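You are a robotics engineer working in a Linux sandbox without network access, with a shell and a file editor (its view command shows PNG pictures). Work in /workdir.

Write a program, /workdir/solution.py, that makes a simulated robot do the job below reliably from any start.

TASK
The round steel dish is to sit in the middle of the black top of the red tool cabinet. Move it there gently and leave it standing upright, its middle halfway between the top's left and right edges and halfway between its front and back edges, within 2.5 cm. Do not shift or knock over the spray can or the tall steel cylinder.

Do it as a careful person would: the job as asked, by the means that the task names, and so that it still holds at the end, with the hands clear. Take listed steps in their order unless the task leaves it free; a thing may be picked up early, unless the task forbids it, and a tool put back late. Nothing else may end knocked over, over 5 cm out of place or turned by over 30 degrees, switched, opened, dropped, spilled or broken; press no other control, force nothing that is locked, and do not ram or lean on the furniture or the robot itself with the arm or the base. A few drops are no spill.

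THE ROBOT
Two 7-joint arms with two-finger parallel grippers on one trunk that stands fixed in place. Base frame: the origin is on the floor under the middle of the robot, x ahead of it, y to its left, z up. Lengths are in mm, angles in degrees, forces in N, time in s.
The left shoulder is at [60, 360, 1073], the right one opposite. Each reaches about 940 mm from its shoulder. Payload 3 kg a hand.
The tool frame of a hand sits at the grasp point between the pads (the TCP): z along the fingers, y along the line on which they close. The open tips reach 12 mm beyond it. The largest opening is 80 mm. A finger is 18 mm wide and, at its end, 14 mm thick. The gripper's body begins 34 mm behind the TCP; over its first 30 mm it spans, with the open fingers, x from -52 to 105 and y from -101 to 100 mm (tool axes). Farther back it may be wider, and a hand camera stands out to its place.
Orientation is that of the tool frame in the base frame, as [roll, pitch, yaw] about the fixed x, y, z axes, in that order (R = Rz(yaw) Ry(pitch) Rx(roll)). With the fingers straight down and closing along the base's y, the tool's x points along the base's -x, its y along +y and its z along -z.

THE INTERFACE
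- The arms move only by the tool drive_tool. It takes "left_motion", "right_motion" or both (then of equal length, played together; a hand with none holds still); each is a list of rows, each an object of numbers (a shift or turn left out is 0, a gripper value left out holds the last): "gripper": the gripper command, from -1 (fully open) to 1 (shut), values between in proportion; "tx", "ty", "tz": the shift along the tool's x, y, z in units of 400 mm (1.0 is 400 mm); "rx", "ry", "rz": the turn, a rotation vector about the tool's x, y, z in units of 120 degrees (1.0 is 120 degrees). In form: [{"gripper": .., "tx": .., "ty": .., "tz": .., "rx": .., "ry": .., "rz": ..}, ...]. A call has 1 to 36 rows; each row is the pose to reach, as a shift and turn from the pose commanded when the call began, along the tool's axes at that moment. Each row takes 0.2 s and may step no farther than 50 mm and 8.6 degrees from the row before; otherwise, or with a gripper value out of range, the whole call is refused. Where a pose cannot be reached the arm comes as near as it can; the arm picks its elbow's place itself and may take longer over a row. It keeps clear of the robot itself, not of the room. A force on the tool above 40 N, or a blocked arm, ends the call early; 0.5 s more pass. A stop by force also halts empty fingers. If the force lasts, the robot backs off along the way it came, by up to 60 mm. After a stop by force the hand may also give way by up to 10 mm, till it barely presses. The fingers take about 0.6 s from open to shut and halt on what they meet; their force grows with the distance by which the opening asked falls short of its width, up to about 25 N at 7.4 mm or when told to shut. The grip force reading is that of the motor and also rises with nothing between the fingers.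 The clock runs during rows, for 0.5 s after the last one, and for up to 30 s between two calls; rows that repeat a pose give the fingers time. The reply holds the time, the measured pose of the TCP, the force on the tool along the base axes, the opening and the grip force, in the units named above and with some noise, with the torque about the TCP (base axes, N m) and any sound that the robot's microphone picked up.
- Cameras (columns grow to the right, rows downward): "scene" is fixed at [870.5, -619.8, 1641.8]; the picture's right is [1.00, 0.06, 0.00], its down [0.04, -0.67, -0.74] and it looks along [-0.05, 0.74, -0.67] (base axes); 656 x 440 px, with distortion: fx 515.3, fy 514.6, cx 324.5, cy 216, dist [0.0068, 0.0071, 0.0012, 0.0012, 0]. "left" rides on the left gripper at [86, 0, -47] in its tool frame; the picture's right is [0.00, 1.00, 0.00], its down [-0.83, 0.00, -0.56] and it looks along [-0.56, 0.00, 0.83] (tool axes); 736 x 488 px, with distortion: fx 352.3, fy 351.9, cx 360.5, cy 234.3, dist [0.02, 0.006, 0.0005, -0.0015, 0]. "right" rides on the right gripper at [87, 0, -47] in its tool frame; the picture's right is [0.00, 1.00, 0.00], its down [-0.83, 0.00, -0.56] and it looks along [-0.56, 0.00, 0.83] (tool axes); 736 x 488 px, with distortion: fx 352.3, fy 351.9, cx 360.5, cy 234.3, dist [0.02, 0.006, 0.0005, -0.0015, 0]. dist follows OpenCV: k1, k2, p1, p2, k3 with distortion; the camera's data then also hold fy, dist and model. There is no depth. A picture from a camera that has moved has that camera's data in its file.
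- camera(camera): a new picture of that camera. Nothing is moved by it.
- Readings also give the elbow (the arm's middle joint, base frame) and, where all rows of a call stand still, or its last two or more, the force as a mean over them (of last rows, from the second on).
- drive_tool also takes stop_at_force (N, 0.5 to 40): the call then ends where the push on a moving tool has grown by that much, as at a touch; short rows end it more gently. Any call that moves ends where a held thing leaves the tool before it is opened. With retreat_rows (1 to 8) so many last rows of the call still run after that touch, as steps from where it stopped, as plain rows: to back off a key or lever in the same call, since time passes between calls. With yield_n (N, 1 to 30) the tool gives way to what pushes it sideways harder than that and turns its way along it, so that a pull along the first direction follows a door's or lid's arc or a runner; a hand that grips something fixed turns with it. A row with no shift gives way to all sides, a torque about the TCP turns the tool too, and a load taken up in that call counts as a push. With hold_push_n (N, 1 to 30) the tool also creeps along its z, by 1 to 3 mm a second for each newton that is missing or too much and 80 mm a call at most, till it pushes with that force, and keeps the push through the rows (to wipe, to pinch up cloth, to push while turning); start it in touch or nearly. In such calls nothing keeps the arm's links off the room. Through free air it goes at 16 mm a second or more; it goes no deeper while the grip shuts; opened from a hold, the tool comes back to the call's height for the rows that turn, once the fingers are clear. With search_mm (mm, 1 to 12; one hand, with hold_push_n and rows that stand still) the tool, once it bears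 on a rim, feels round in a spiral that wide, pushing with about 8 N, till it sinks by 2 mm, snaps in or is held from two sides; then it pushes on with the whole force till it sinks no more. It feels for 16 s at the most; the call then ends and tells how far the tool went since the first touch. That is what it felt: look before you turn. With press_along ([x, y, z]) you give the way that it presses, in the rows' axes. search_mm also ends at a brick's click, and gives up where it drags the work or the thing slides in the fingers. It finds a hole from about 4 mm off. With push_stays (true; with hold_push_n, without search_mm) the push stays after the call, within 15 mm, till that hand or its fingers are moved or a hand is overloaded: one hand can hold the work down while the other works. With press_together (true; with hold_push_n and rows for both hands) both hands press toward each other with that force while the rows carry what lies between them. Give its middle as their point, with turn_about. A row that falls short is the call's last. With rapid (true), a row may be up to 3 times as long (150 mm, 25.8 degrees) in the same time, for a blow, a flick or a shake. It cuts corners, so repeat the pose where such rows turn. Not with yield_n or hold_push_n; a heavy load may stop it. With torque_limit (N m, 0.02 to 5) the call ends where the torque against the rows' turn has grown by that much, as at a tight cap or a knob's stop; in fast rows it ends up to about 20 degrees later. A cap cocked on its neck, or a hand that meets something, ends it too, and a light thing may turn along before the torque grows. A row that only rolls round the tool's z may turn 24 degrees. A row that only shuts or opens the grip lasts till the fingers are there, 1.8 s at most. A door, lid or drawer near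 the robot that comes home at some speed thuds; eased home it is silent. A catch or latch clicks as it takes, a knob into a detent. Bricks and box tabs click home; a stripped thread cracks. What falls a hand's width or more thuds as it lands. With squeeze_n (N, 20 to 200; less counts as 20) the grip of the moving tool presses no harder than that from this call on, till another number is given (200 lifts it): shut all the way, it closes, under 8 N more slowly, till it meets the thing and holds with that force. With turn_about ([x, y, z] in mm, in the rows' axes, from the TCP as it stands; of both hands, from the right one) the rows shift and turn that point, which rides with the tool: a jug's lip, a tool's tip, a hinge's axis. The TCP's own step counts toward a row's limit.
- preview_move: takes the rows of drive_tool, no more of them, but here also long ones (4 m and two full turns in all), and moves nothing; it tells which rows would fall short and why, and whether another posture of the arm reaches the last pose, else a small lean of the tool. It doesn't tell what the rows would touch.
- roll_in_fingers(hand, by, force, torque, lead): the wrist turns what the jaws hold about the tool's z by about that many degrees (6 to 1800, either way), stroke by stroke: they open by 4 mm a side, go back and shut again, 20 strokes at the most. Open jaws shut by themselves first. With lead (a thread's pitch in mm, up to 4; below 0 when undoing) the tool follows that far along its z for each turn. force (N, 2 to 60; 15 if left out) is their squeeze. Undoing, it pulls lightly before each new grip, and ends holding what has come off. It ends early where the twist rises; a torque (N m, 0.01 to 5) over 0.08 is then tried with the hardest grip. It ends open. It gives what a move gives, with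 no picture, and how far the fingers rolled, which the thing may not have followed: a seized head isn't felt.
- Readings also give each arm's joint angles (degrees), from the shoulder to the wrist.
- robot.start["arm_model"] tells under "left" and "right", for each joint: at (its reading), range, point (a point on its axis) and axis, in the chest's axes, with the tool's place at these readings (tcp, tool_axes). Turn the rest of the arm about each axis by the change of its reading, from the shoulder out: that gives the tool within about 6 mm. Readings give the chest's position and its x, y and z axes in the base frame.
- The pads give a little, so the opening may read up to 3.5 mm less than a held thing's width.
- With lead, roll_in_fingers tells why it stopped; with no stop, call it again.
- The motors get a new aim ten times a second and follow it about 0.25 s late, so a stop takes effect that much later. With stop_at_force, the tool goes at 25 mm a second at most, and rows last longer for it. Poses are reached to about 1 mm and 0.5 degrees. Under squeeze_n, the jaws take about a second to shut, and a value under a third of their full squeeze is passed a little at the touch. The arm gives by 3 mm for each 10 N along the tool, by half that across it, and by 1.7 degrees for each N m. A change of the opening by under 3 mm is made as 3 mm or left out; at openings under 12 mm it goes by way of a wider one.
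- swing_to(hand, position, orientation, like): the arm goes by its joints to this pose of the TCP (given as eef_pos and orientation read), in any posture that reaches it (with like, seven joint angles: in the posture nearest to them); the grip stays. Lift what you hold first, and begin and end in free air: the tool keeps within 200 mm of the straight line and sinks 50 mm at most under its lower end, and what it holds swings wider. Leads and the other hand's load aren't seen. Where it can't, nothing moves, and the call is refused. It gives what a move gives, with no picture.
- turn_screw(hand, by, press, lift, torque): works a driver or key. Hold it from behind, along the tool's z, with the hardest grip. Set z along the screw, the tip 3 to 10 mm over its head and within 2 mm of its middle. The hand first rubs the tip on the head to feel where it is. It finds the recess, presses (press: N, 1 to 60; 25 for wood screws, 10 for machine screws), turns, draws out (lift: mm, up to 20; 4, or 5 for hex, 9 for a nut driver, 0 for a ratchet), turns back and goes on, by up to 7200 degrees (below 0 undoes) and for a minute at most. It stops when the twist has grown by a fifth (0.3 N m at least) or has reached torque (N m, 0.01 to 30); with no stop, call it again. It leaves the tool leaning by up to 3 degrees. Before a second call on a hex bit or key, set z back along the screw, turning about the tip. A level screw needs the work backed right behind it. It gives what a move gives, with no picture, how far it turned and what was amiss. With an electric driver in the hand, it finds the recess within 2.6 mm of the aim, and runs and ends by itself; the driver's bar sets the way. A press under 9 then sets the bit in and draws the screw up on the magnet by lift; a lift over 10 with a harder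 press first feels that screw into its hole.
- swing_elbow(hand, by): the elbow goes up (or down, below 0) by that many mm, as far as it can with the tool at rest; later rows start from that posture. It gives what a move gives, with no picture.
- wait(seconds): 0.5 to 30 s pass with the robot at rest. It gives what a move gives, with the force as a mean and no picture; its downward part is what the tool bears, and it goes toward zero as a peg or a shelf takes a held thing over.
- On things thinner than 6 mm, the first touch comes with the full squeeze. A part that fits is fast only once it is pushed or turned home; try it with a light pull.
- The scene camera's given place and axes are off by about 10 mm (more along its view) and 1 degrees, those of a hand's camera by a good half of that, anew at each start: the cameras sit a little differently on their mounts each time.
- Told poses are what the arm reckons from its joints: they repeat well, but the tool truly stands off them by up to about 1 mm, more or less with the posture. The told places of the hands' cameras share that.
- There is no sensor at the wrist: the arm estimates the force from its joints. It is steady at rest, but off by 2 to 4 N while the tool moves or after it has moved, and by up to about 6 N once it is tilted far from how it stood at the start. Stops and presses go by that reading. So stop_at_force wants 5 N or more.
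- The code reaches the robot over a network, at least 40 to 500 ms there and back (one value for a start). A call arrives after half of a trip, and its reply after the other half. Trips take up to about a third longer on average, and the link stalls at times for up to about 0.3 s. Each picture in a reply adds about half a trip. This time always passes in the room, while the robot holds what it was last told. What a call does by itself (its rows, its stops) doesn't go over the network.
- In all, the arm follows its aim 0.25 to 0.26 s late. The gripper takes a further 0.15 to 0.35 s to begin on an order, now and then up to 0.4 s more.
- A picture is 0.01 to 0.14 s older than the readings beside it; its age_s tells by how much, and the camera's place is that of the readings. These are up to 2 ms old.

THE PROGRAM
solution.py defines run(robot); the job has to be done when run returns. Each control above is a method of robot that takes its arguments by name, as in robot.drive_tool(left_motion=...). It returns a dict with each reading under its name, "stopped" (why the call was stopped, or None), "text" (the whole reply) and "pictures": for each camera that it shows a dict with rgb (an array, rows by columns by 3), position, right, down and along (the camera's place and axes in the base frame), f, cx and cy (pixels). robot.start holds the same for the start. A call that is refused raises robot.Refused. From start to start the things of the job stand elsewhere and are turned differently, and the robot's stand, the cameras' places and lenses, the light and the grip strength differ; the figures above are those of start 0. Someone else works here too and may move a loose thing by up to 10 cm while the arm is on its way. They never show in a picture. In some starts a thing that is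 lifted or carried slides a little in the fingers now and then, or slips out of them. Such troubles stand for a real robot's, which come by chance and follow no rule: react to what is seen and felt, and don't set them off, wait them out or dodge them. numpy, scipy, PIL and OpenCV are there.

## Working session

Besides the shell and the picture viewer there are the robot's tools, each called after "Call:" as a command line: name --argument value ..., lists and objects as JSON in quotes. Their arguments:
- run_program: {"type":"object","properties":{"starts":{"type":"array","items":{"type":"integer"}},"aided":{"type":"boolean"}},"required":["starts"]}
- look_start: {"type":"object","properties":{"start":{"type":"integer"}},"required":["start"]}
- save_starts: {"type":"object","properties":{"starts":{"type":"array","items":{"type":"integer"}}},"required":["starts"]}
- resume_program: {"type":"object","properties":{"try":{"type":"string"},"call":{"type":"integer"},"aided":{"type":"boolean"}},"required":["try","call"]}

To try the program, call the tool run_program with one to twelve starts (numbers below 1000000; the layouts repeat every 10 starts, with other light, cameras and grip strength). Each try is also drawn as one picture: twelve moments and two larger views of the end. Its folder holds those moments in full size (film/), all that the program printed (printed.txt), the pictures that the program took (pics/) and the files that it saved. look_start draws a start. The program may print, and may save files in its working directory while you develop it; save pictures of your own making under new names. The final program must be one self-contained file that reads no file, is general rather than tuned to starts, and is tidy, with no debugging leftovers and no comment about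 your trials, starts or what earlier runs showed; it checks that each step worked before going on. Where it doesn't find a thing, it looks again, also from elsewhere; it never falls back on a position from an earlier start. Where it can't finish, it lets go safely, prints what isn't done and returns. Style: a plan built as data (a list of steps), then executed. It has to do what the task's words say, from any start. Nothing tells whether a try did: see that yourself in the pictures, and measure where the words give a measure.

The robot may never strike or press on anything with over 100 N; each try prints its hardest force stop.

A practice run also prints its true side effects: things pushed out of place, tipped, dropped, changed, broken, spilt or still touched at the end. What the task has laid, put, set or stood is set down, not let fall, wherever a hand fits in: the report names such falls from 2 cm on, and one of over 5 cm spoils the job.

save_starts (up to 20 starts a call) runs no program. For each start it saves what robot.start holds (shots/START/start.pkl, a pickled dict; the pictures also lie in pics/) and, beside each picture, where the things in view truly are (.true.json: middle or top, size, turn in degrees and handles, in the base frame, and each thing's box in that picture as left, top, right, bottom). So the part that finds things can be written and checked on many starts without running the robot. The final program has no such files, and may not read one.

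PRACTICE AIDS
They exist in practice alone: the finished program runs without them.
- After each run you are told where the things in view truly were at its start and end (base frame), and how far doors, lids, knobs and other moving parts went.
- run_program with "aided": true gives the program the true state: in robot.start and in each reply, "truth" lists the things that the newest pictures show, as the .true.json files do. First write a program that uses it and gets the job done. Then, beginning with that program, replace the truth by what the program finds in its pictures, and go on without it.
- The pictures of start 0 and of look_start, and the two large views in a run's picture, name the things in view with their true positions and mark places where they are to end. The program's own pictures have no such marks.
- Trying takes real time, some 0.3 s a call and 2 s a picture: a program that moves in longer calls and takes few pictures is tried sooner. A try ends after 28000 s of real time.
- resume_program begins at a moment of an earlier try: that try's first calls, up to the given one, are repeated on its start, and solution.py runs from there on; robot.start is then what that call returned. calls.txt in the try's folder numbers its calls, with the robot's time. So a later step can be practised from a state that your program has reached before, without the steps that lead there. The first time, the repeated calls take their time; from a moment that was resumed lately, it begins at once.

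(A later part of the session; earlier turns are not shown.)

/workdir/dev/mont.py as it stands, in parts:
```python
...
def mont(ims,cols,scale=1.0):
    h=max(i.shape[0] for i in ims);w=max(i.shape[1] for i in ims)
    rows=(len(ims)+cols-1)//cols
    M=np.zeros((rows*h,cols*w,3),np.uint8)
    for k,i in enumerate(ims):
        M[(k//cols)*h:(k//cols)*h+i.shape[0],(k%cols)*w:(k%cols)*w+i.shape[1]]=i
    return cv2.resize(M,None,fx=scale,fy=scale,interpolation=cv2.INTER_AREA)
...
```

View /workdir/dev/m_scene.png

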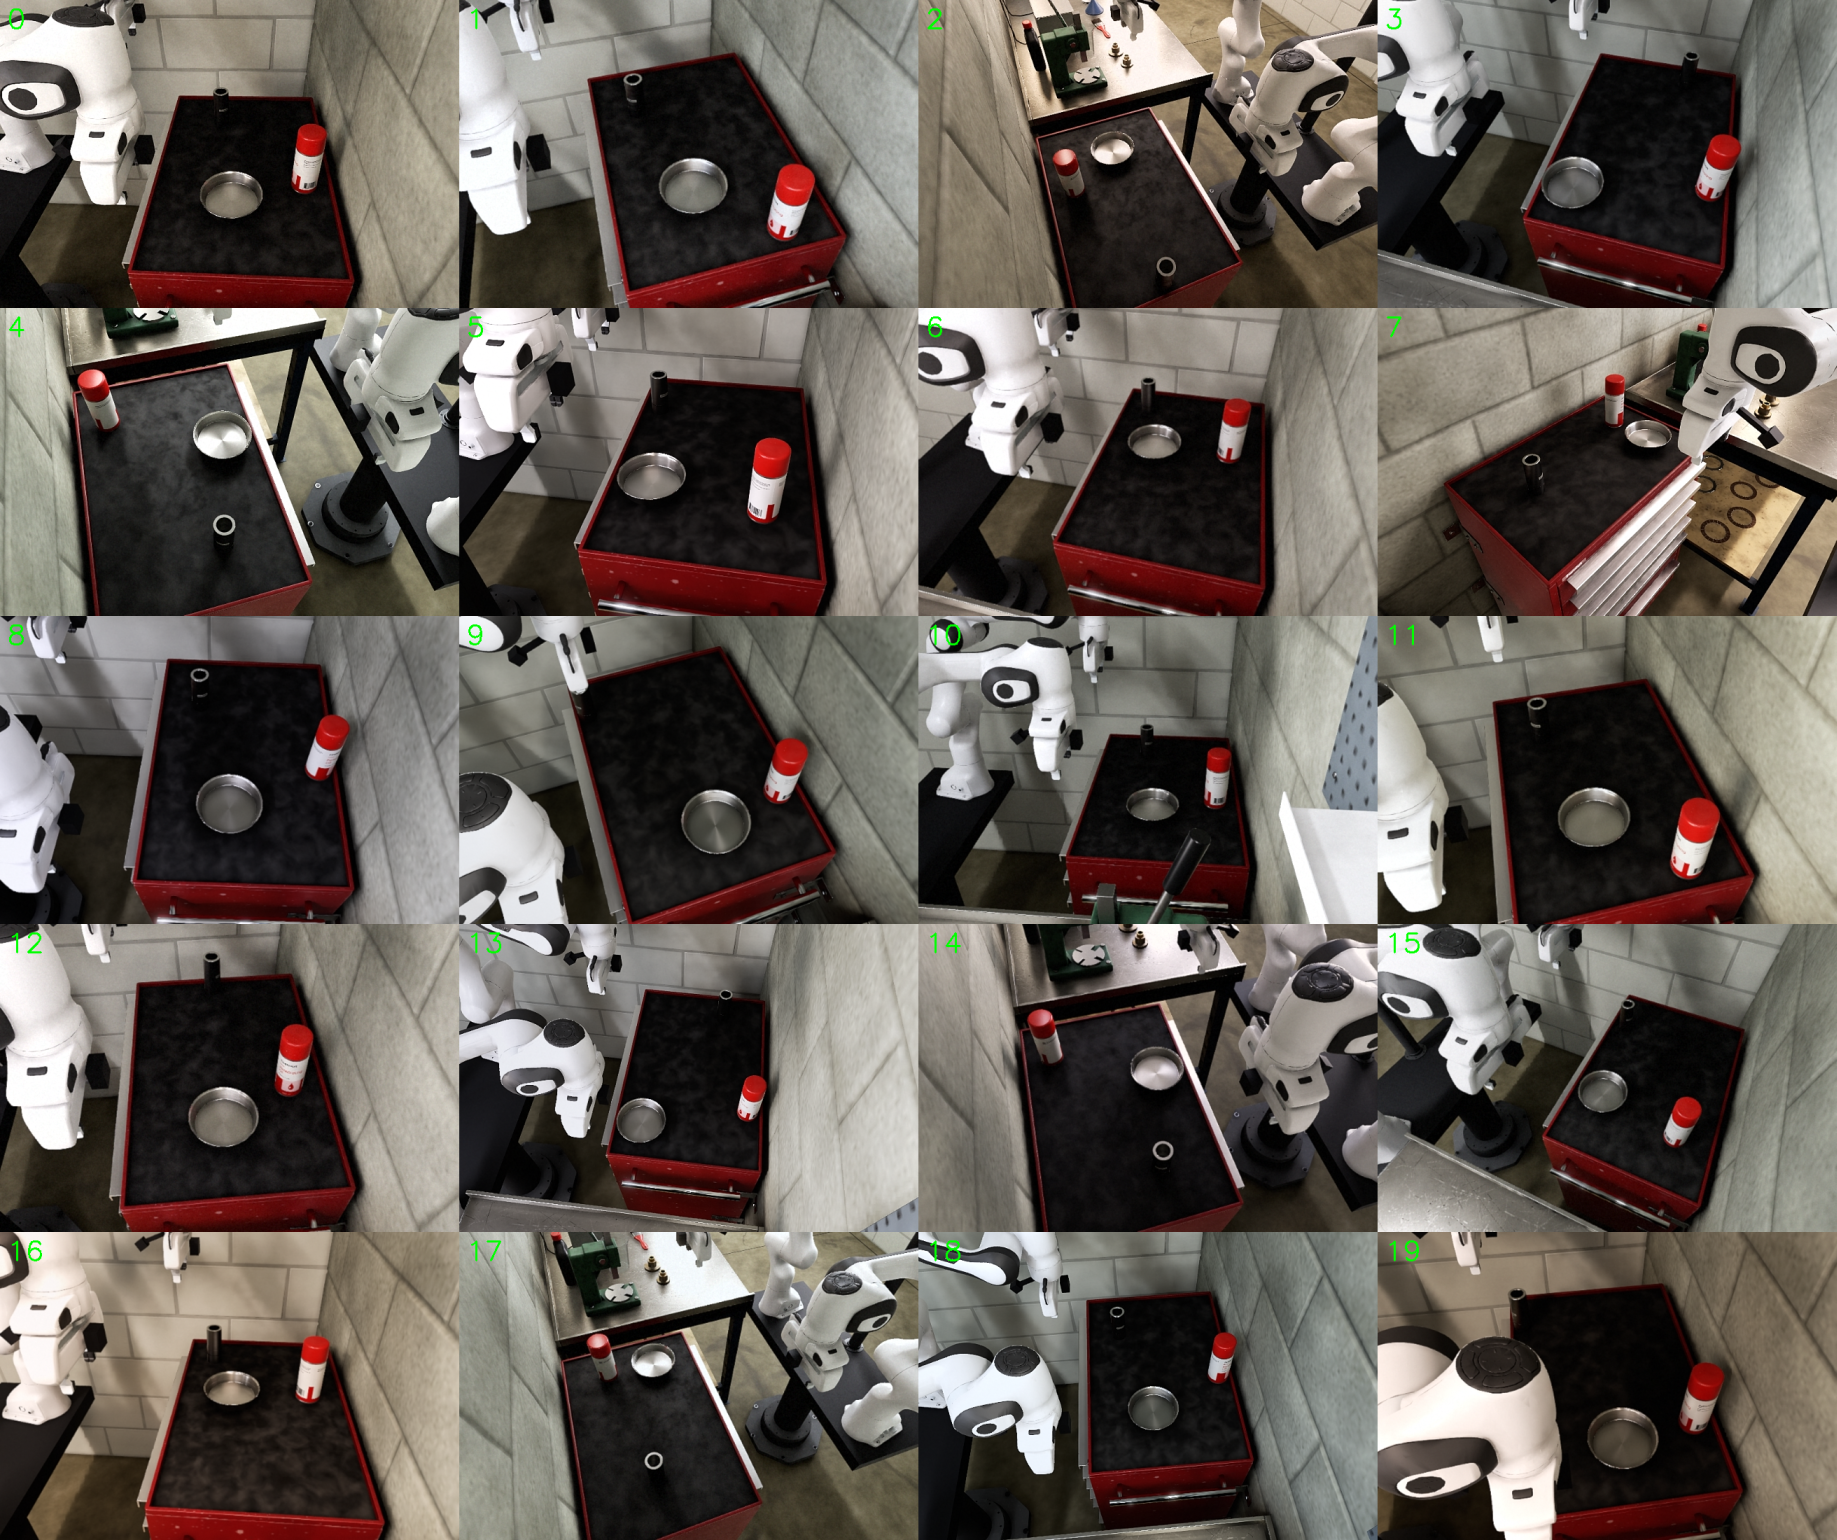

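View /workdir/dev/m_right.png

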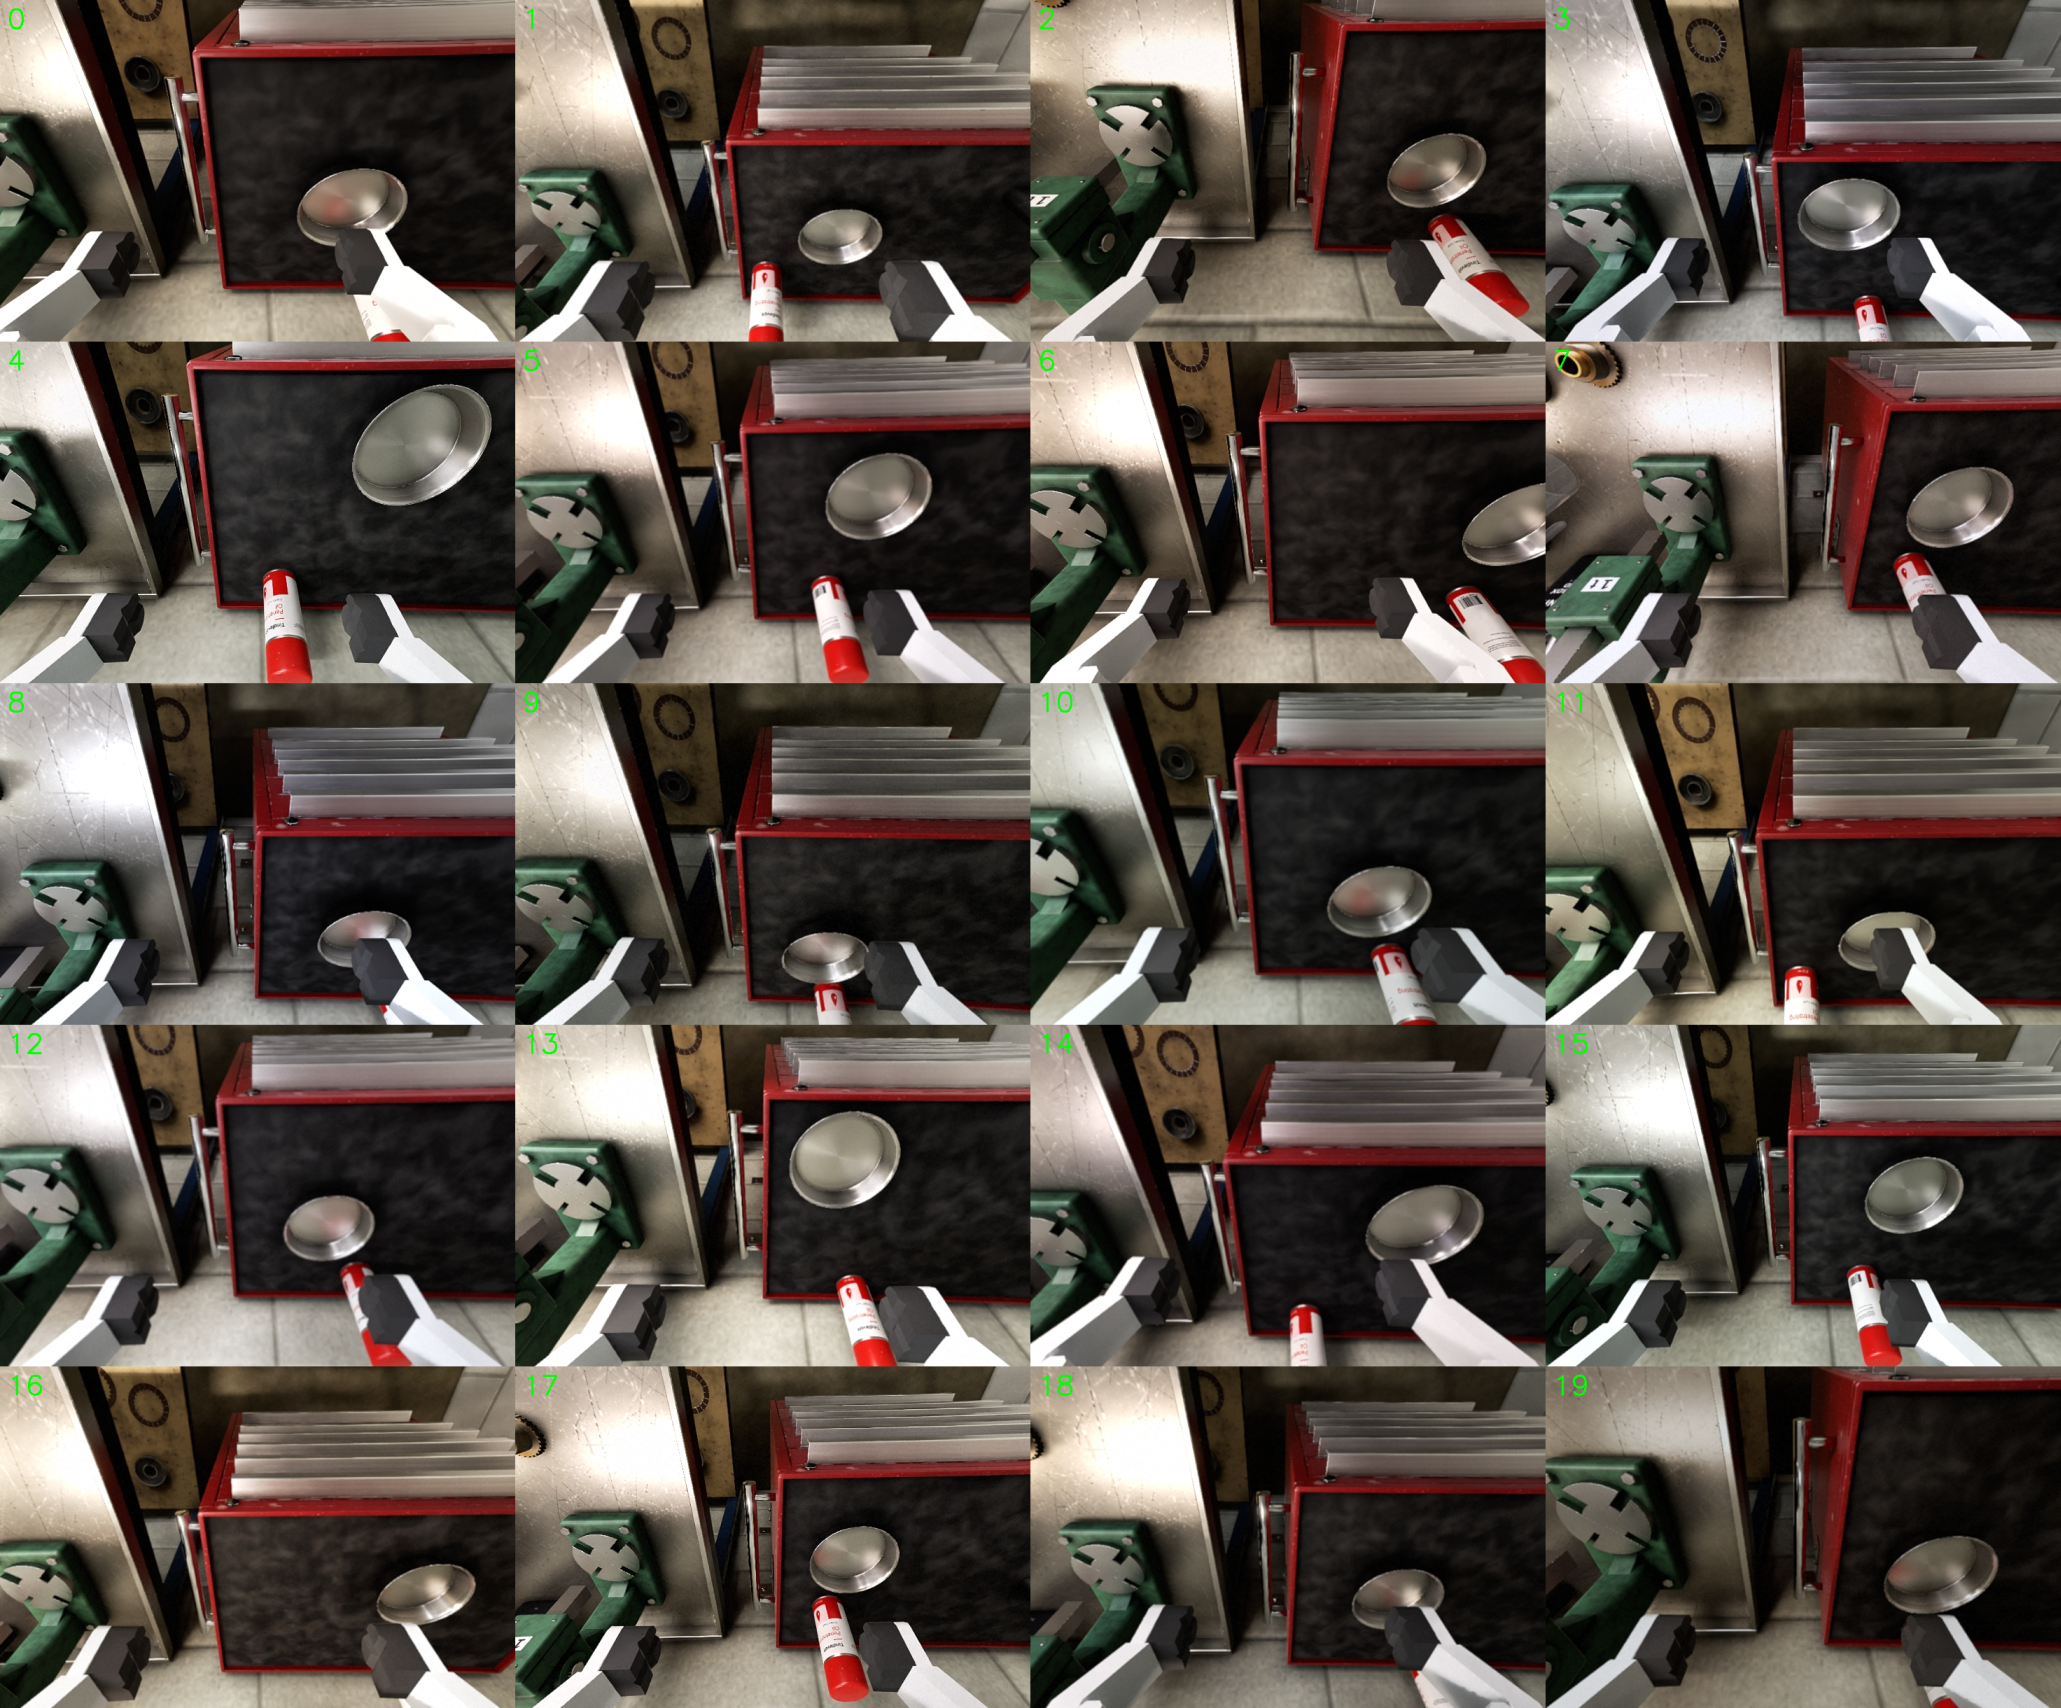

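View /workdir/dev/m_left.png

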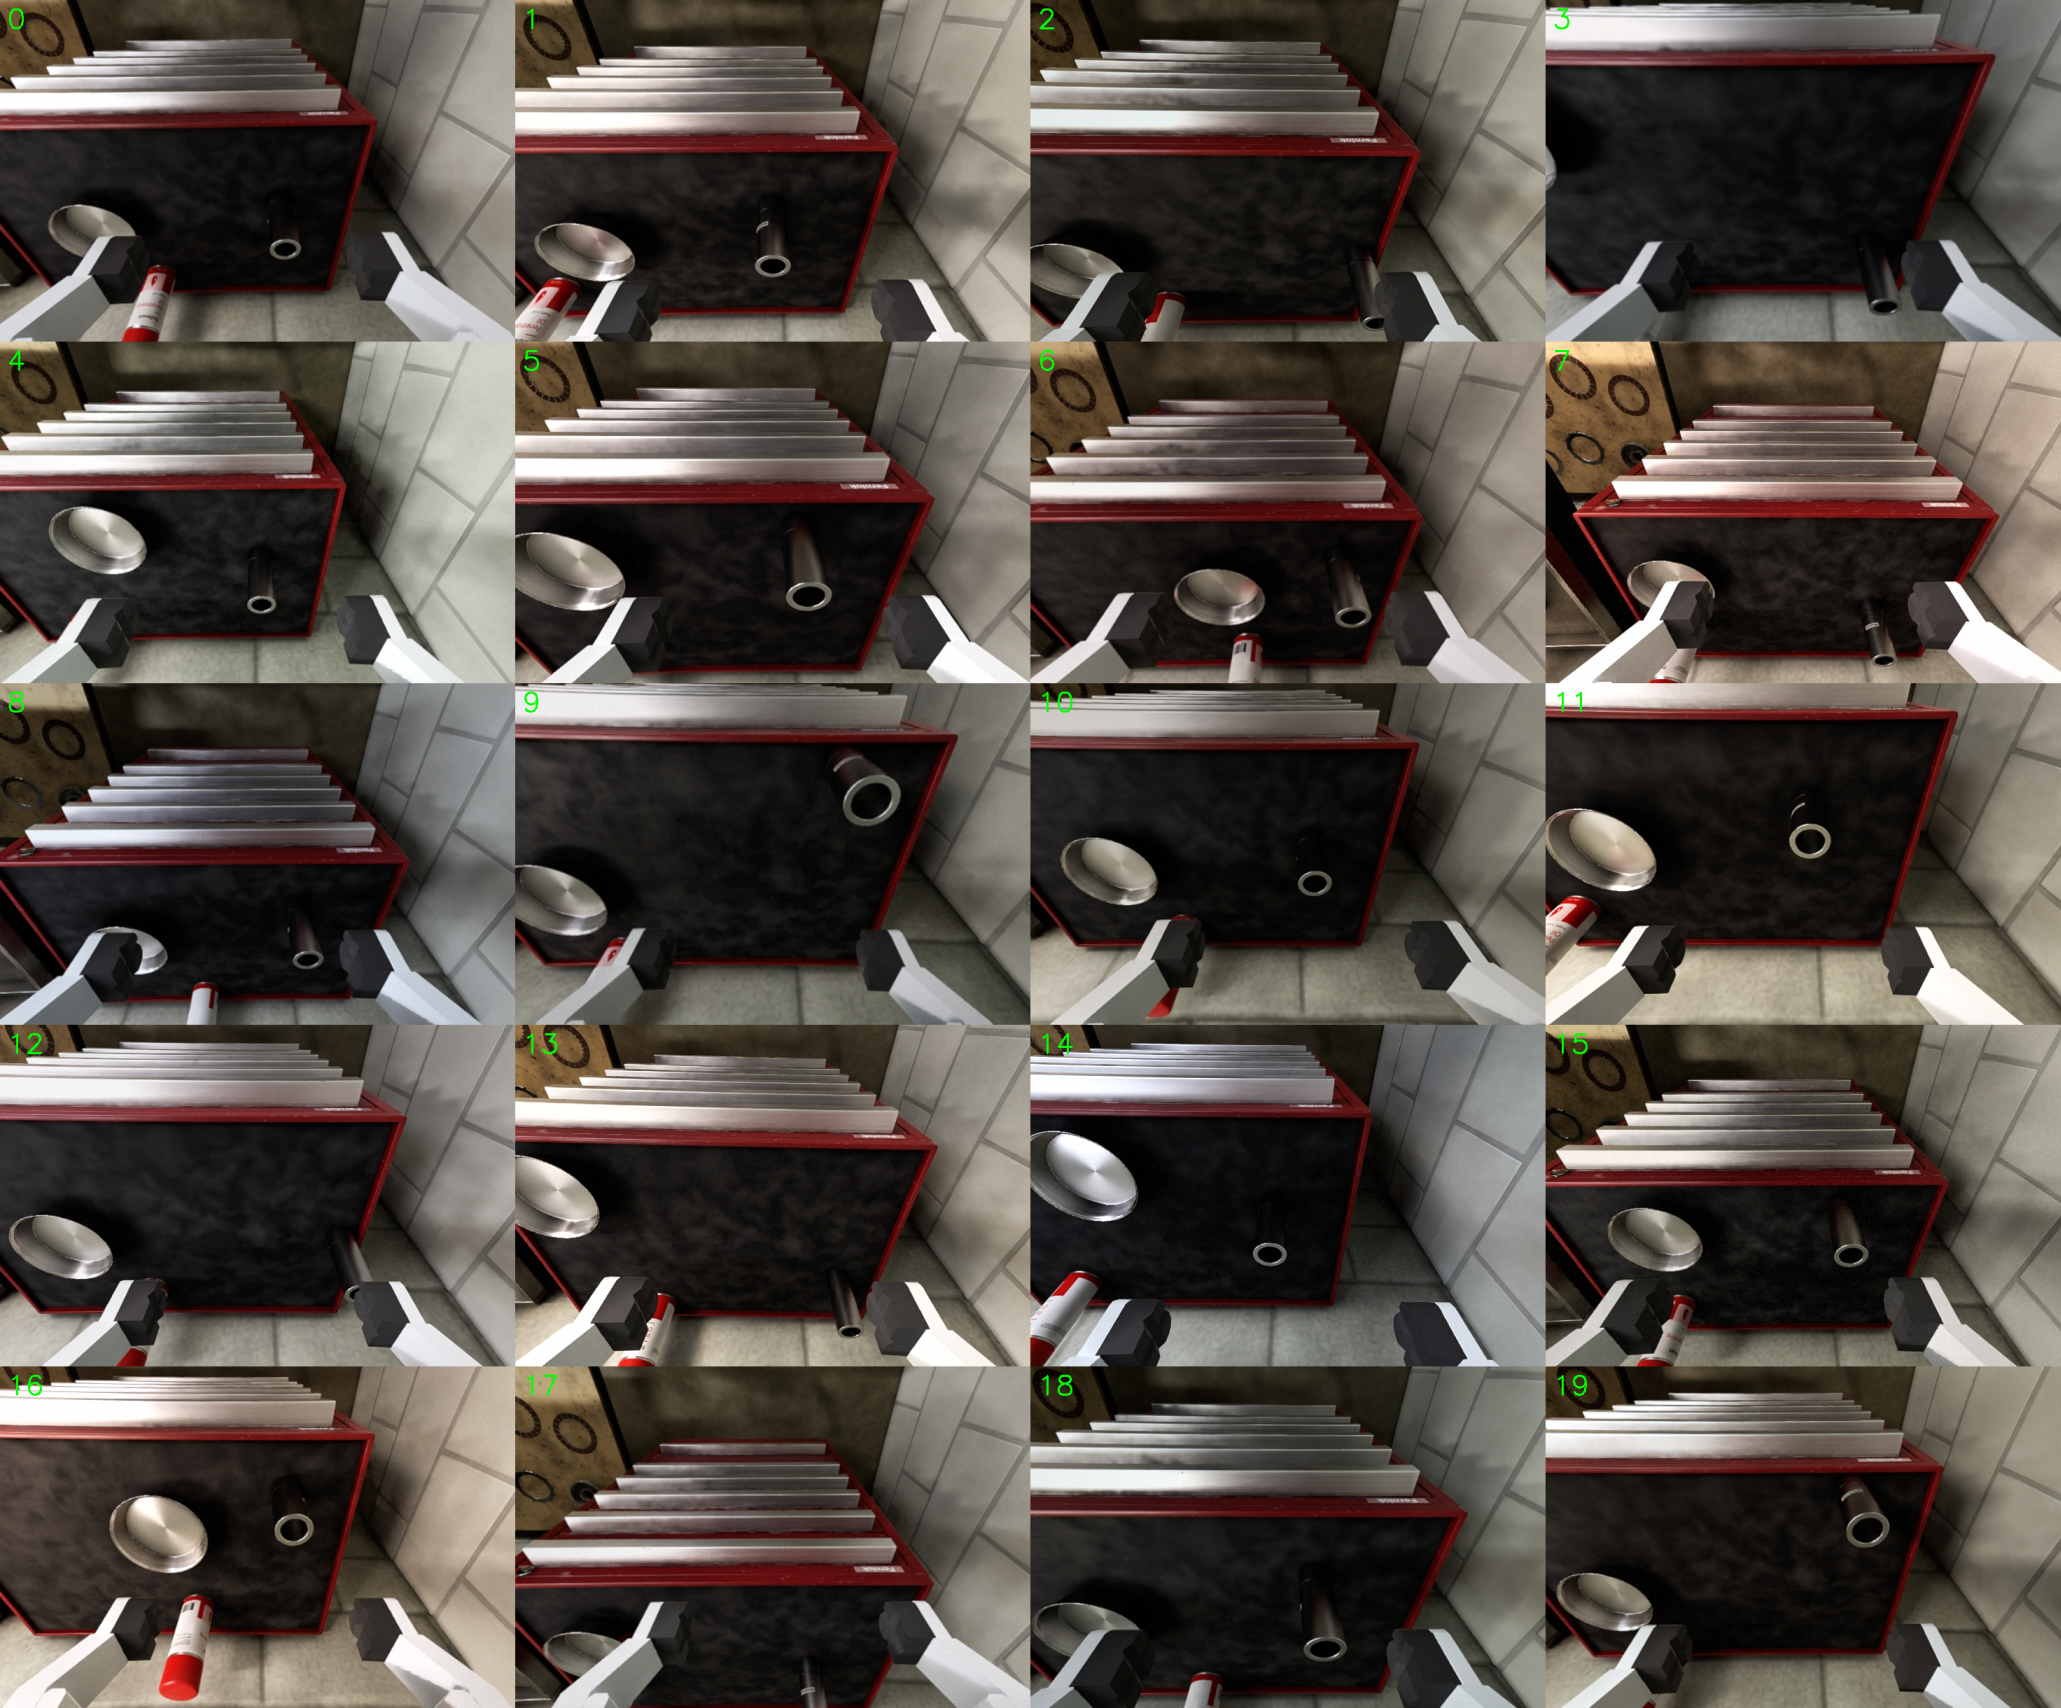

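```bash
cd /workdir; python3 -c "
import pickle,cv2,numpy as np
from dev.mont import mont
a=pickle.load(open('shots/4/start.pkl','rb'))['pictures']['right']['rgb'][40:260,480:730,::-1]
b=pickle.load(open('shots/5/start.pkl','rb'))['pictures']['scene']['rgb'][190:300,210:335,::-1]
c=pickle.load(open('shots/4/start.pkl','rb'))['pictures']['right']['rgb'][0:110,240:365,::-1]
d=pickle.load(open('shots/7/start.pkl','rb'))['pictures']['scene']['rgb'][130:240,320:445,::-1]
cv2.imwrite('dev/z.png',mont([cv2.resize(x,(750,660),interpolation=cv2.INTER_CUBIC) for x in (a,b,c,d)],2))
"
```

```text
(no output)
```

View /workdir/dev/z.png

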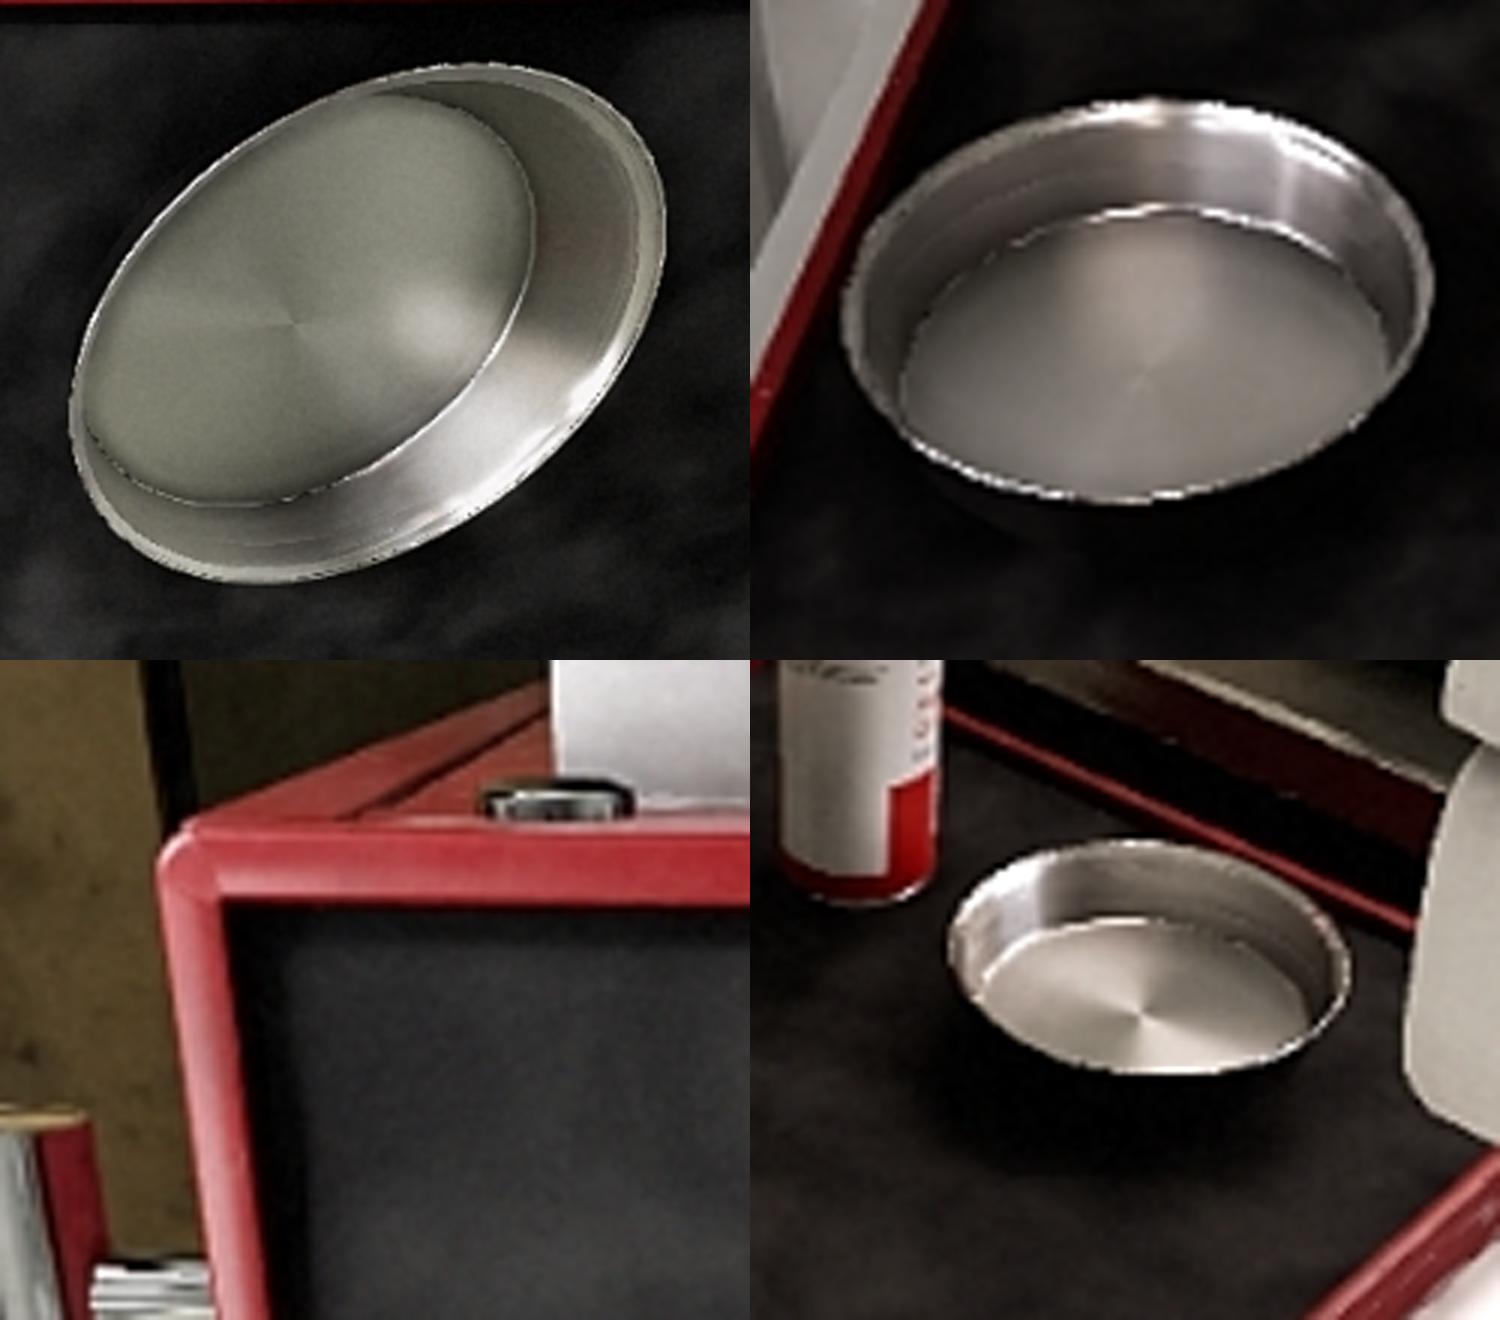

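```bash
cd /workdir; cat > dev/prof.py <<'E'
import pickle,cv2,numpy as np,json
from scipy.optimize import least_squares
from dev.mont import mont
def proj(p,P):
    R=np.array([p['right'],p['down'],p['along']]);K=np.array([[p['f'],0,p['cx']],[0,p['fy'],p['cy']],[0,0,1]])
    Q=(P-p['position'])@R.T
    return cv2.projectPoints(Q,np.zeros(3),np.zeros(3),K,np.array(p['dist']))[0][:,0]
def circ(c,r,n=180):
    a=np.linspace(0,2*np.pi,n,endpoint=False);return np.c_[c[0]+r*np.cos(a),c[1]+r*np.sin(a),np.full(n,c[2])]
ims=[]
for s,cam in [(4,'right'),(13,'right'),(16,'left'),(5,'right'),(14,'left'),(7,'scene')]:
    p=pickle.load(open(f'shots/{s}/start.pkl','rb'))['pictures'][cam]
    t=json.load(open(f'shots/{s}/pics/000_scene.true.json'))['things'][0]
    c=np.array(t['centre']);c[2]=1002
    g=p['rgb'].min(2);m=(g>60).astype(np.uint8)
    uv=proj(p,c[None])[0]
    cs=[k for k in cv2.findContours(m,cv2.RETR_LIST,cv2.CHAIN_APPROX_NONE)[0] if cv2.pointPolygonTest(k,tuple(uv),False)>0]
    k=min(cs,key=cv2.contourArea)[:,0].astype(float)
    def res(x):
        q=proj(p,circ(x,75,2000));return np.min(np.linalg.norm(k[:,None]-q[None],axis=2),1)
    r=least_squares(res,c,loss='cauchy',diff_step=1e-4);print(s,cam,r.x-c,np.median(r.fun))
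    S=5;x0,y0=(uv-[110,100]).astype(int);x0=max(x0,0)
    im=p['rgb'][y0:y0+200,x0:x0+220,::-1];im=(255*(im/255.)**.5).astype(np.uint8);im=cv2.resize(im,None,fx=S,fy=S,interpolation=cv2.INTER_CUBIC)
    for rad,dz,col in [(75,0,(0,255,0)),(62,-29,(0,0,255)),(40,-42,(255,255,0))]:
        for q in proj(p,circ(r.x+[0,0,dz],rad,60)): cv2.circle(im,tuple(((q-[x0,y0]+.5)*S).astype(int)),2,col,-1)
    ims.append(im)
cv2.imwrite('dev/z.png',mont(ims,3,.6))
E
PYTHONPATH=. python3 dev/prof.py; python3 -c "
import pickle
for i in range(20):
    s=pickle.load(open(f'shots/{i}/start.pkl','rb'))
    print(i,[(c,p['rgb'].shape[:2],p['f'],p.get('model'),list(p['dist'][:2])) for c,p in s['pictures'].items() if c!='right'], (s['pictures']['left']['position']-s['left_eef_pos']).round(), s['pictures']['left']['along'])
" | sed 's/np.float64//g'
```

```text
0 [('scene', (440, 656), 515.3, 'radial', [(0.0068), (0.0071)]), ('left', (488, 736), 352.3, 'radial', [(0.02), (0.006)])] [-87.   0.  47.] [ 0.5637  0.0019 -0.826 ]
1 [('scene', (440, 656), 592.9, 'radial', [(0.0068), (0.0071)]), ('left', (488, 736), 352.3, 'radial', [(0.02), (0.006)])] [-85.   0.  47.] [ 5.613e-01  3.000e-04 -8.277e-01]
2 [('scene', (440, 656), 429.9, 'radial', [(0.0068), (0.0071)]), ('left', (488, 736), 352.3, 'radial', [(0.02), (0.006)])] [-86.   0.  47.] [ 5.618e-01  8.000e-04 -8.273e-01]
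3 [('scene', (440, 656), 519.6, 'radial', [(0.0068), (0.0071)]), ('left', (488, 736), 352.3, 'radial', [(0.02), (0.006)])] [-86.   0.  47.] [ 5.634e-01  2.000e-04 -8.262e-01]
4 [('scene', (440, 656), 586.2, 'radial', [(0.0068), (0.0071)]), ('left', (488, 736), 352.3, 'radial', [(0.02), (0.006)])] [-85.  -0.  47.] [ 0.5632  0.0009 -0.8263]
5 [('scene', (440, 656), 573.3, 'radial', [(0.0068), (0.0071)]), ('left', (488, 736), 352.3, 'radial', [(0.02), (0.006)])] [-86.  -0.  47.] [ 5.638e-01 -3.000e-04 -8.260e-01]
6 [('scene', (440, 656), 504.5, 'radial', [(0.0068), (0.0071)]), ('left', (488, 736), 352.3, 'radial', [(0.02), (0.006)])] [-86.   0.  47.] [ 5.624e-01 -1.000e-04 -8.268e-01]
7 [('scene', (440, 656), 468.4, 'radial', [(0.0068), (0.0071)]), ('left', (488, 736), 352.3, 'radial', [(0.02), (0.006)])] [-85.   0.  47.] [ 5.623e-01 -5.000e-04 -8.270e-01]
8 [('scene', (440, 656), 584.9, 'radial', [(0.0068), (0.0071)]), ('left', (488, 736), 352.3, 'radial', [(0.02), (0.006)])] [-85.  -0.  47.] [ 0.5633  0.0011 -0.8263]
9 [('scene', (440, 656), 592.9, 'radial', [(0.0068), (0.0071)]), ('left', (488, 736), 352.3, 'radial', [(0.02), (0.006)])] [-86.  -1.  47.] [ 5.639e-01  3.000e-04 -8.259e-01]
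10 [('scene', (440, 656), 592.9, 'radial', [(0.0068), (0.0071)]), ('left', (488, 736), 352.3, 'radial', [(0.02), (0.006)])] [-86.   0.  47.] [ 0.5622  0.002  -0.827 ]
11 [('scene', (440, 656), 592.9, 'radial', [(0.0068), (0.0071)]), ('left', (488, 736), 352.3, 'radial', [(0.02), (0.006)])] [-86.   0.  47.] [ 0.5631  0.001  -0.8264]
12 [('scene', (440, 656), 592.9, 'radial', [(0.0068), (0.0071)]), ('left', (488, 736), 352.3, 'radial', [(0.02), (0.006)])] [-86.   1.  47.] [ 0.5631 -0.001  -0.8264]
13 [('scene', (440, 656), 592.9, 'radial', [(0.0068), (0.0071)]), ('left', (488, 736), 352.3, 'radial', [(0.02), (0.006)])] [-86.  -0.  47.] [ 0.561  -0.001  -0.8278]
14 [('scene', (440, 656), 540.9, 'radial', [(0.0068), (0.0071)]), ('left', (488, 736), 352.3, 'radial', [(0.02), (0.006)])] [-86.   0.  47.] [ 5.622e-01 -4.000e-04 -8.270e-01]
15 [('scene', (440, 656), 439.7, 'radial', [(0.0068), (0.0071)]), ('left', (488, 736), 352.3, 'radial', [(0.02), (0.006)])] [-86.   0.  47.] [ 5.619e-01 -4.000e-04 -8.272e-01]
16 [('scene', (440, 656), 521.1, 'radial', [(0.0068), (0.0071)]), ('left', (488, 736), 352.3, 'radial', [(0.02), (0.006)])] [-86.  -0.  47.] [ 0.5614  0.0024 -0.8275]
17 [('scene', (440, 656), 457.3, 'radial', [(0.0068), (0.0071)]), ('left', (488, 736), 352.3, 'radial', [(0.02), (0.006)])] [-85.   1.  47.] [ 5.628e-01 -6.000e-04 -8.266e-01]
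18 [('scene', (440, 656), 592.9, 'radial', [(0.0068), (0.0071)]), ('left', (488, 736), 352.3, 'radial', [(0.02), (0.006)])] [-85.  -1.  47.] [ 5.623e-01 -3.000e-04 -8.269e-01]
19 [('scene', (440, 656), 592.9, 'radial', [(0.0068), (0.0071)]), ('left', (488, 736), 352.3, 'radial', [(0.02), (0.006)])] [-87.  -0.  47.] [ 5.620e-01 -4.000e-04 -8.271e-01]Traceback (most recent call last):
  File "/workdir/dev/prof.py", line 1, in <module>
    import pickle,cv2,numpy as np,json
ModuleNotFoundError: No module named 'cv2'
```

View /workdir/dev/z.png

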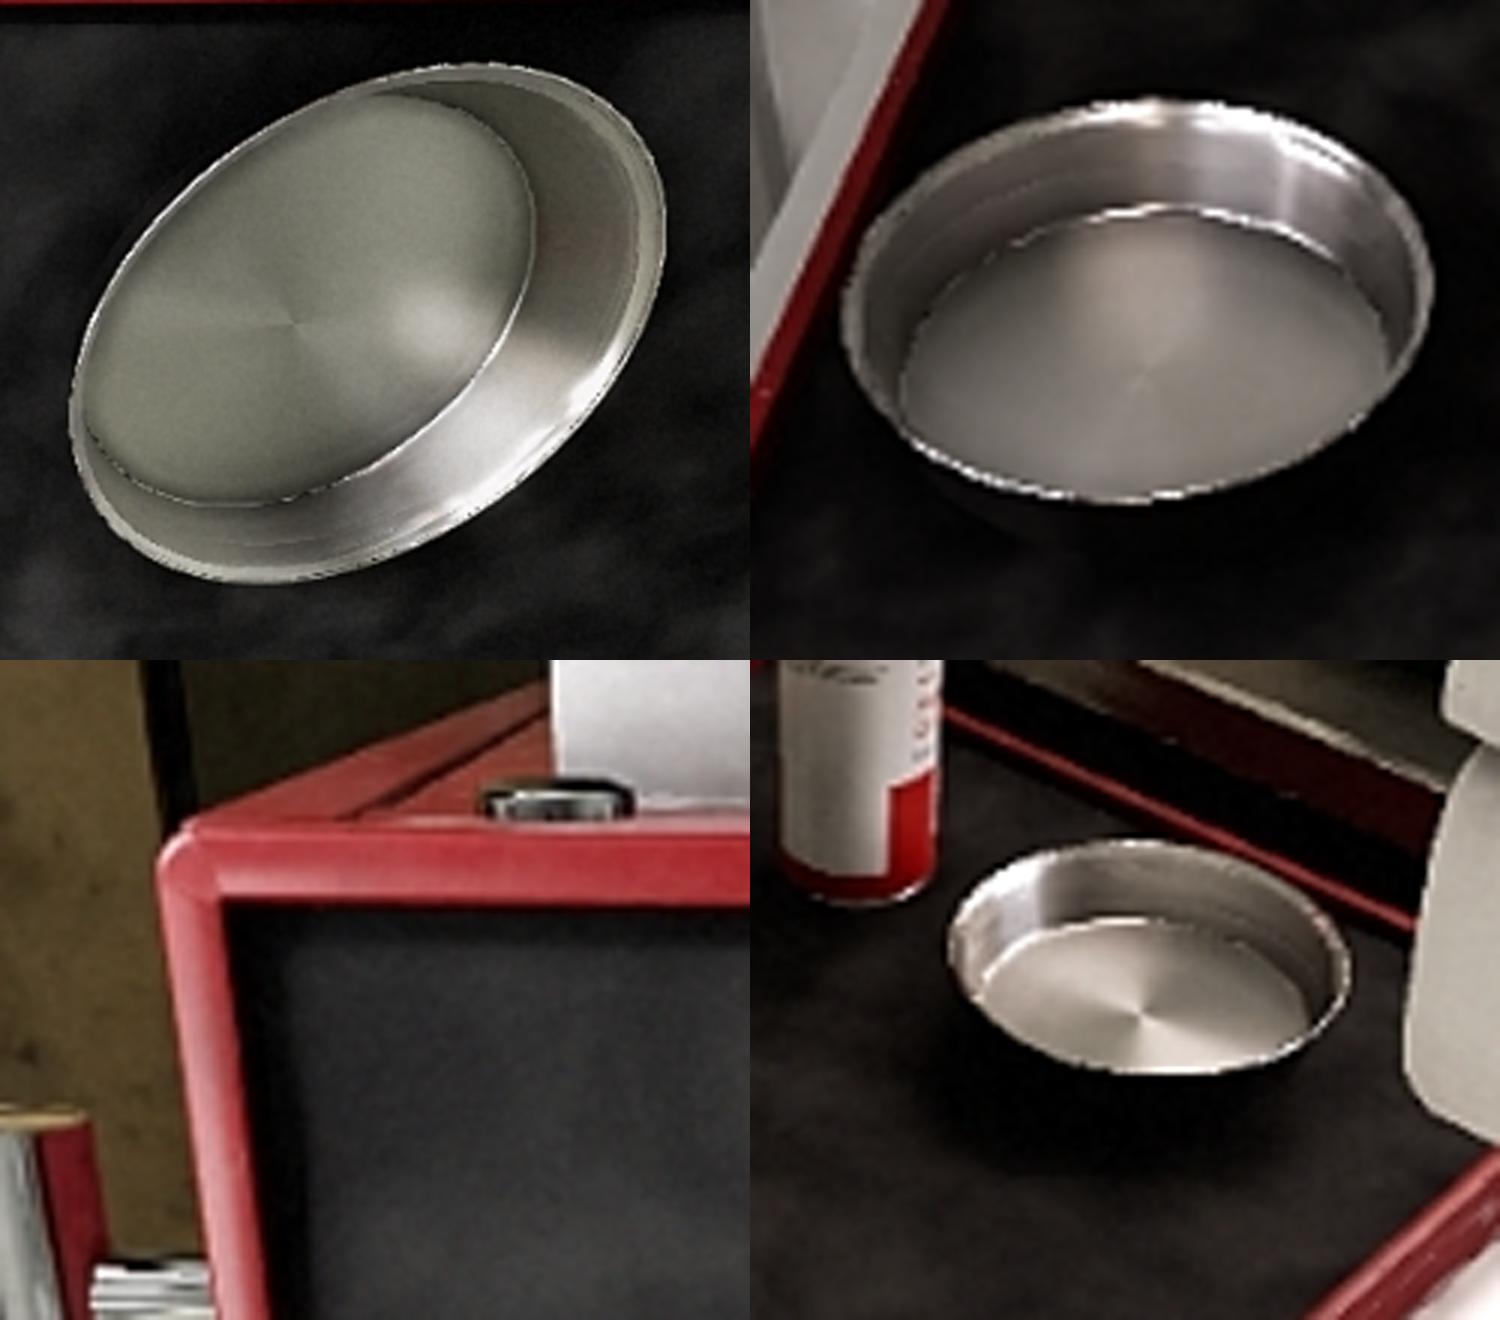

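```bash
cd /workdir; python3 -m dev.prof
```

```text
4 right [ 0.65365414 -2.47824905 -0.56093564] 0.30832005789003736
13 right [-1.367498    0.77348189  6.80611897] 0.3515139441370672
16 left [ -1.26436243   3.33342403 -11.44777007] 0.4144388532099009
5 right [ 1.62605996  0.73730968 -4.98248735] 0.4162878635202114
14 left [-1.10319106 -0.9576101   6.60218476] 4.055415648253372
7 scene [ 18.85807987 -23.54823215 -34.90844732] 0.3086477269915424
```

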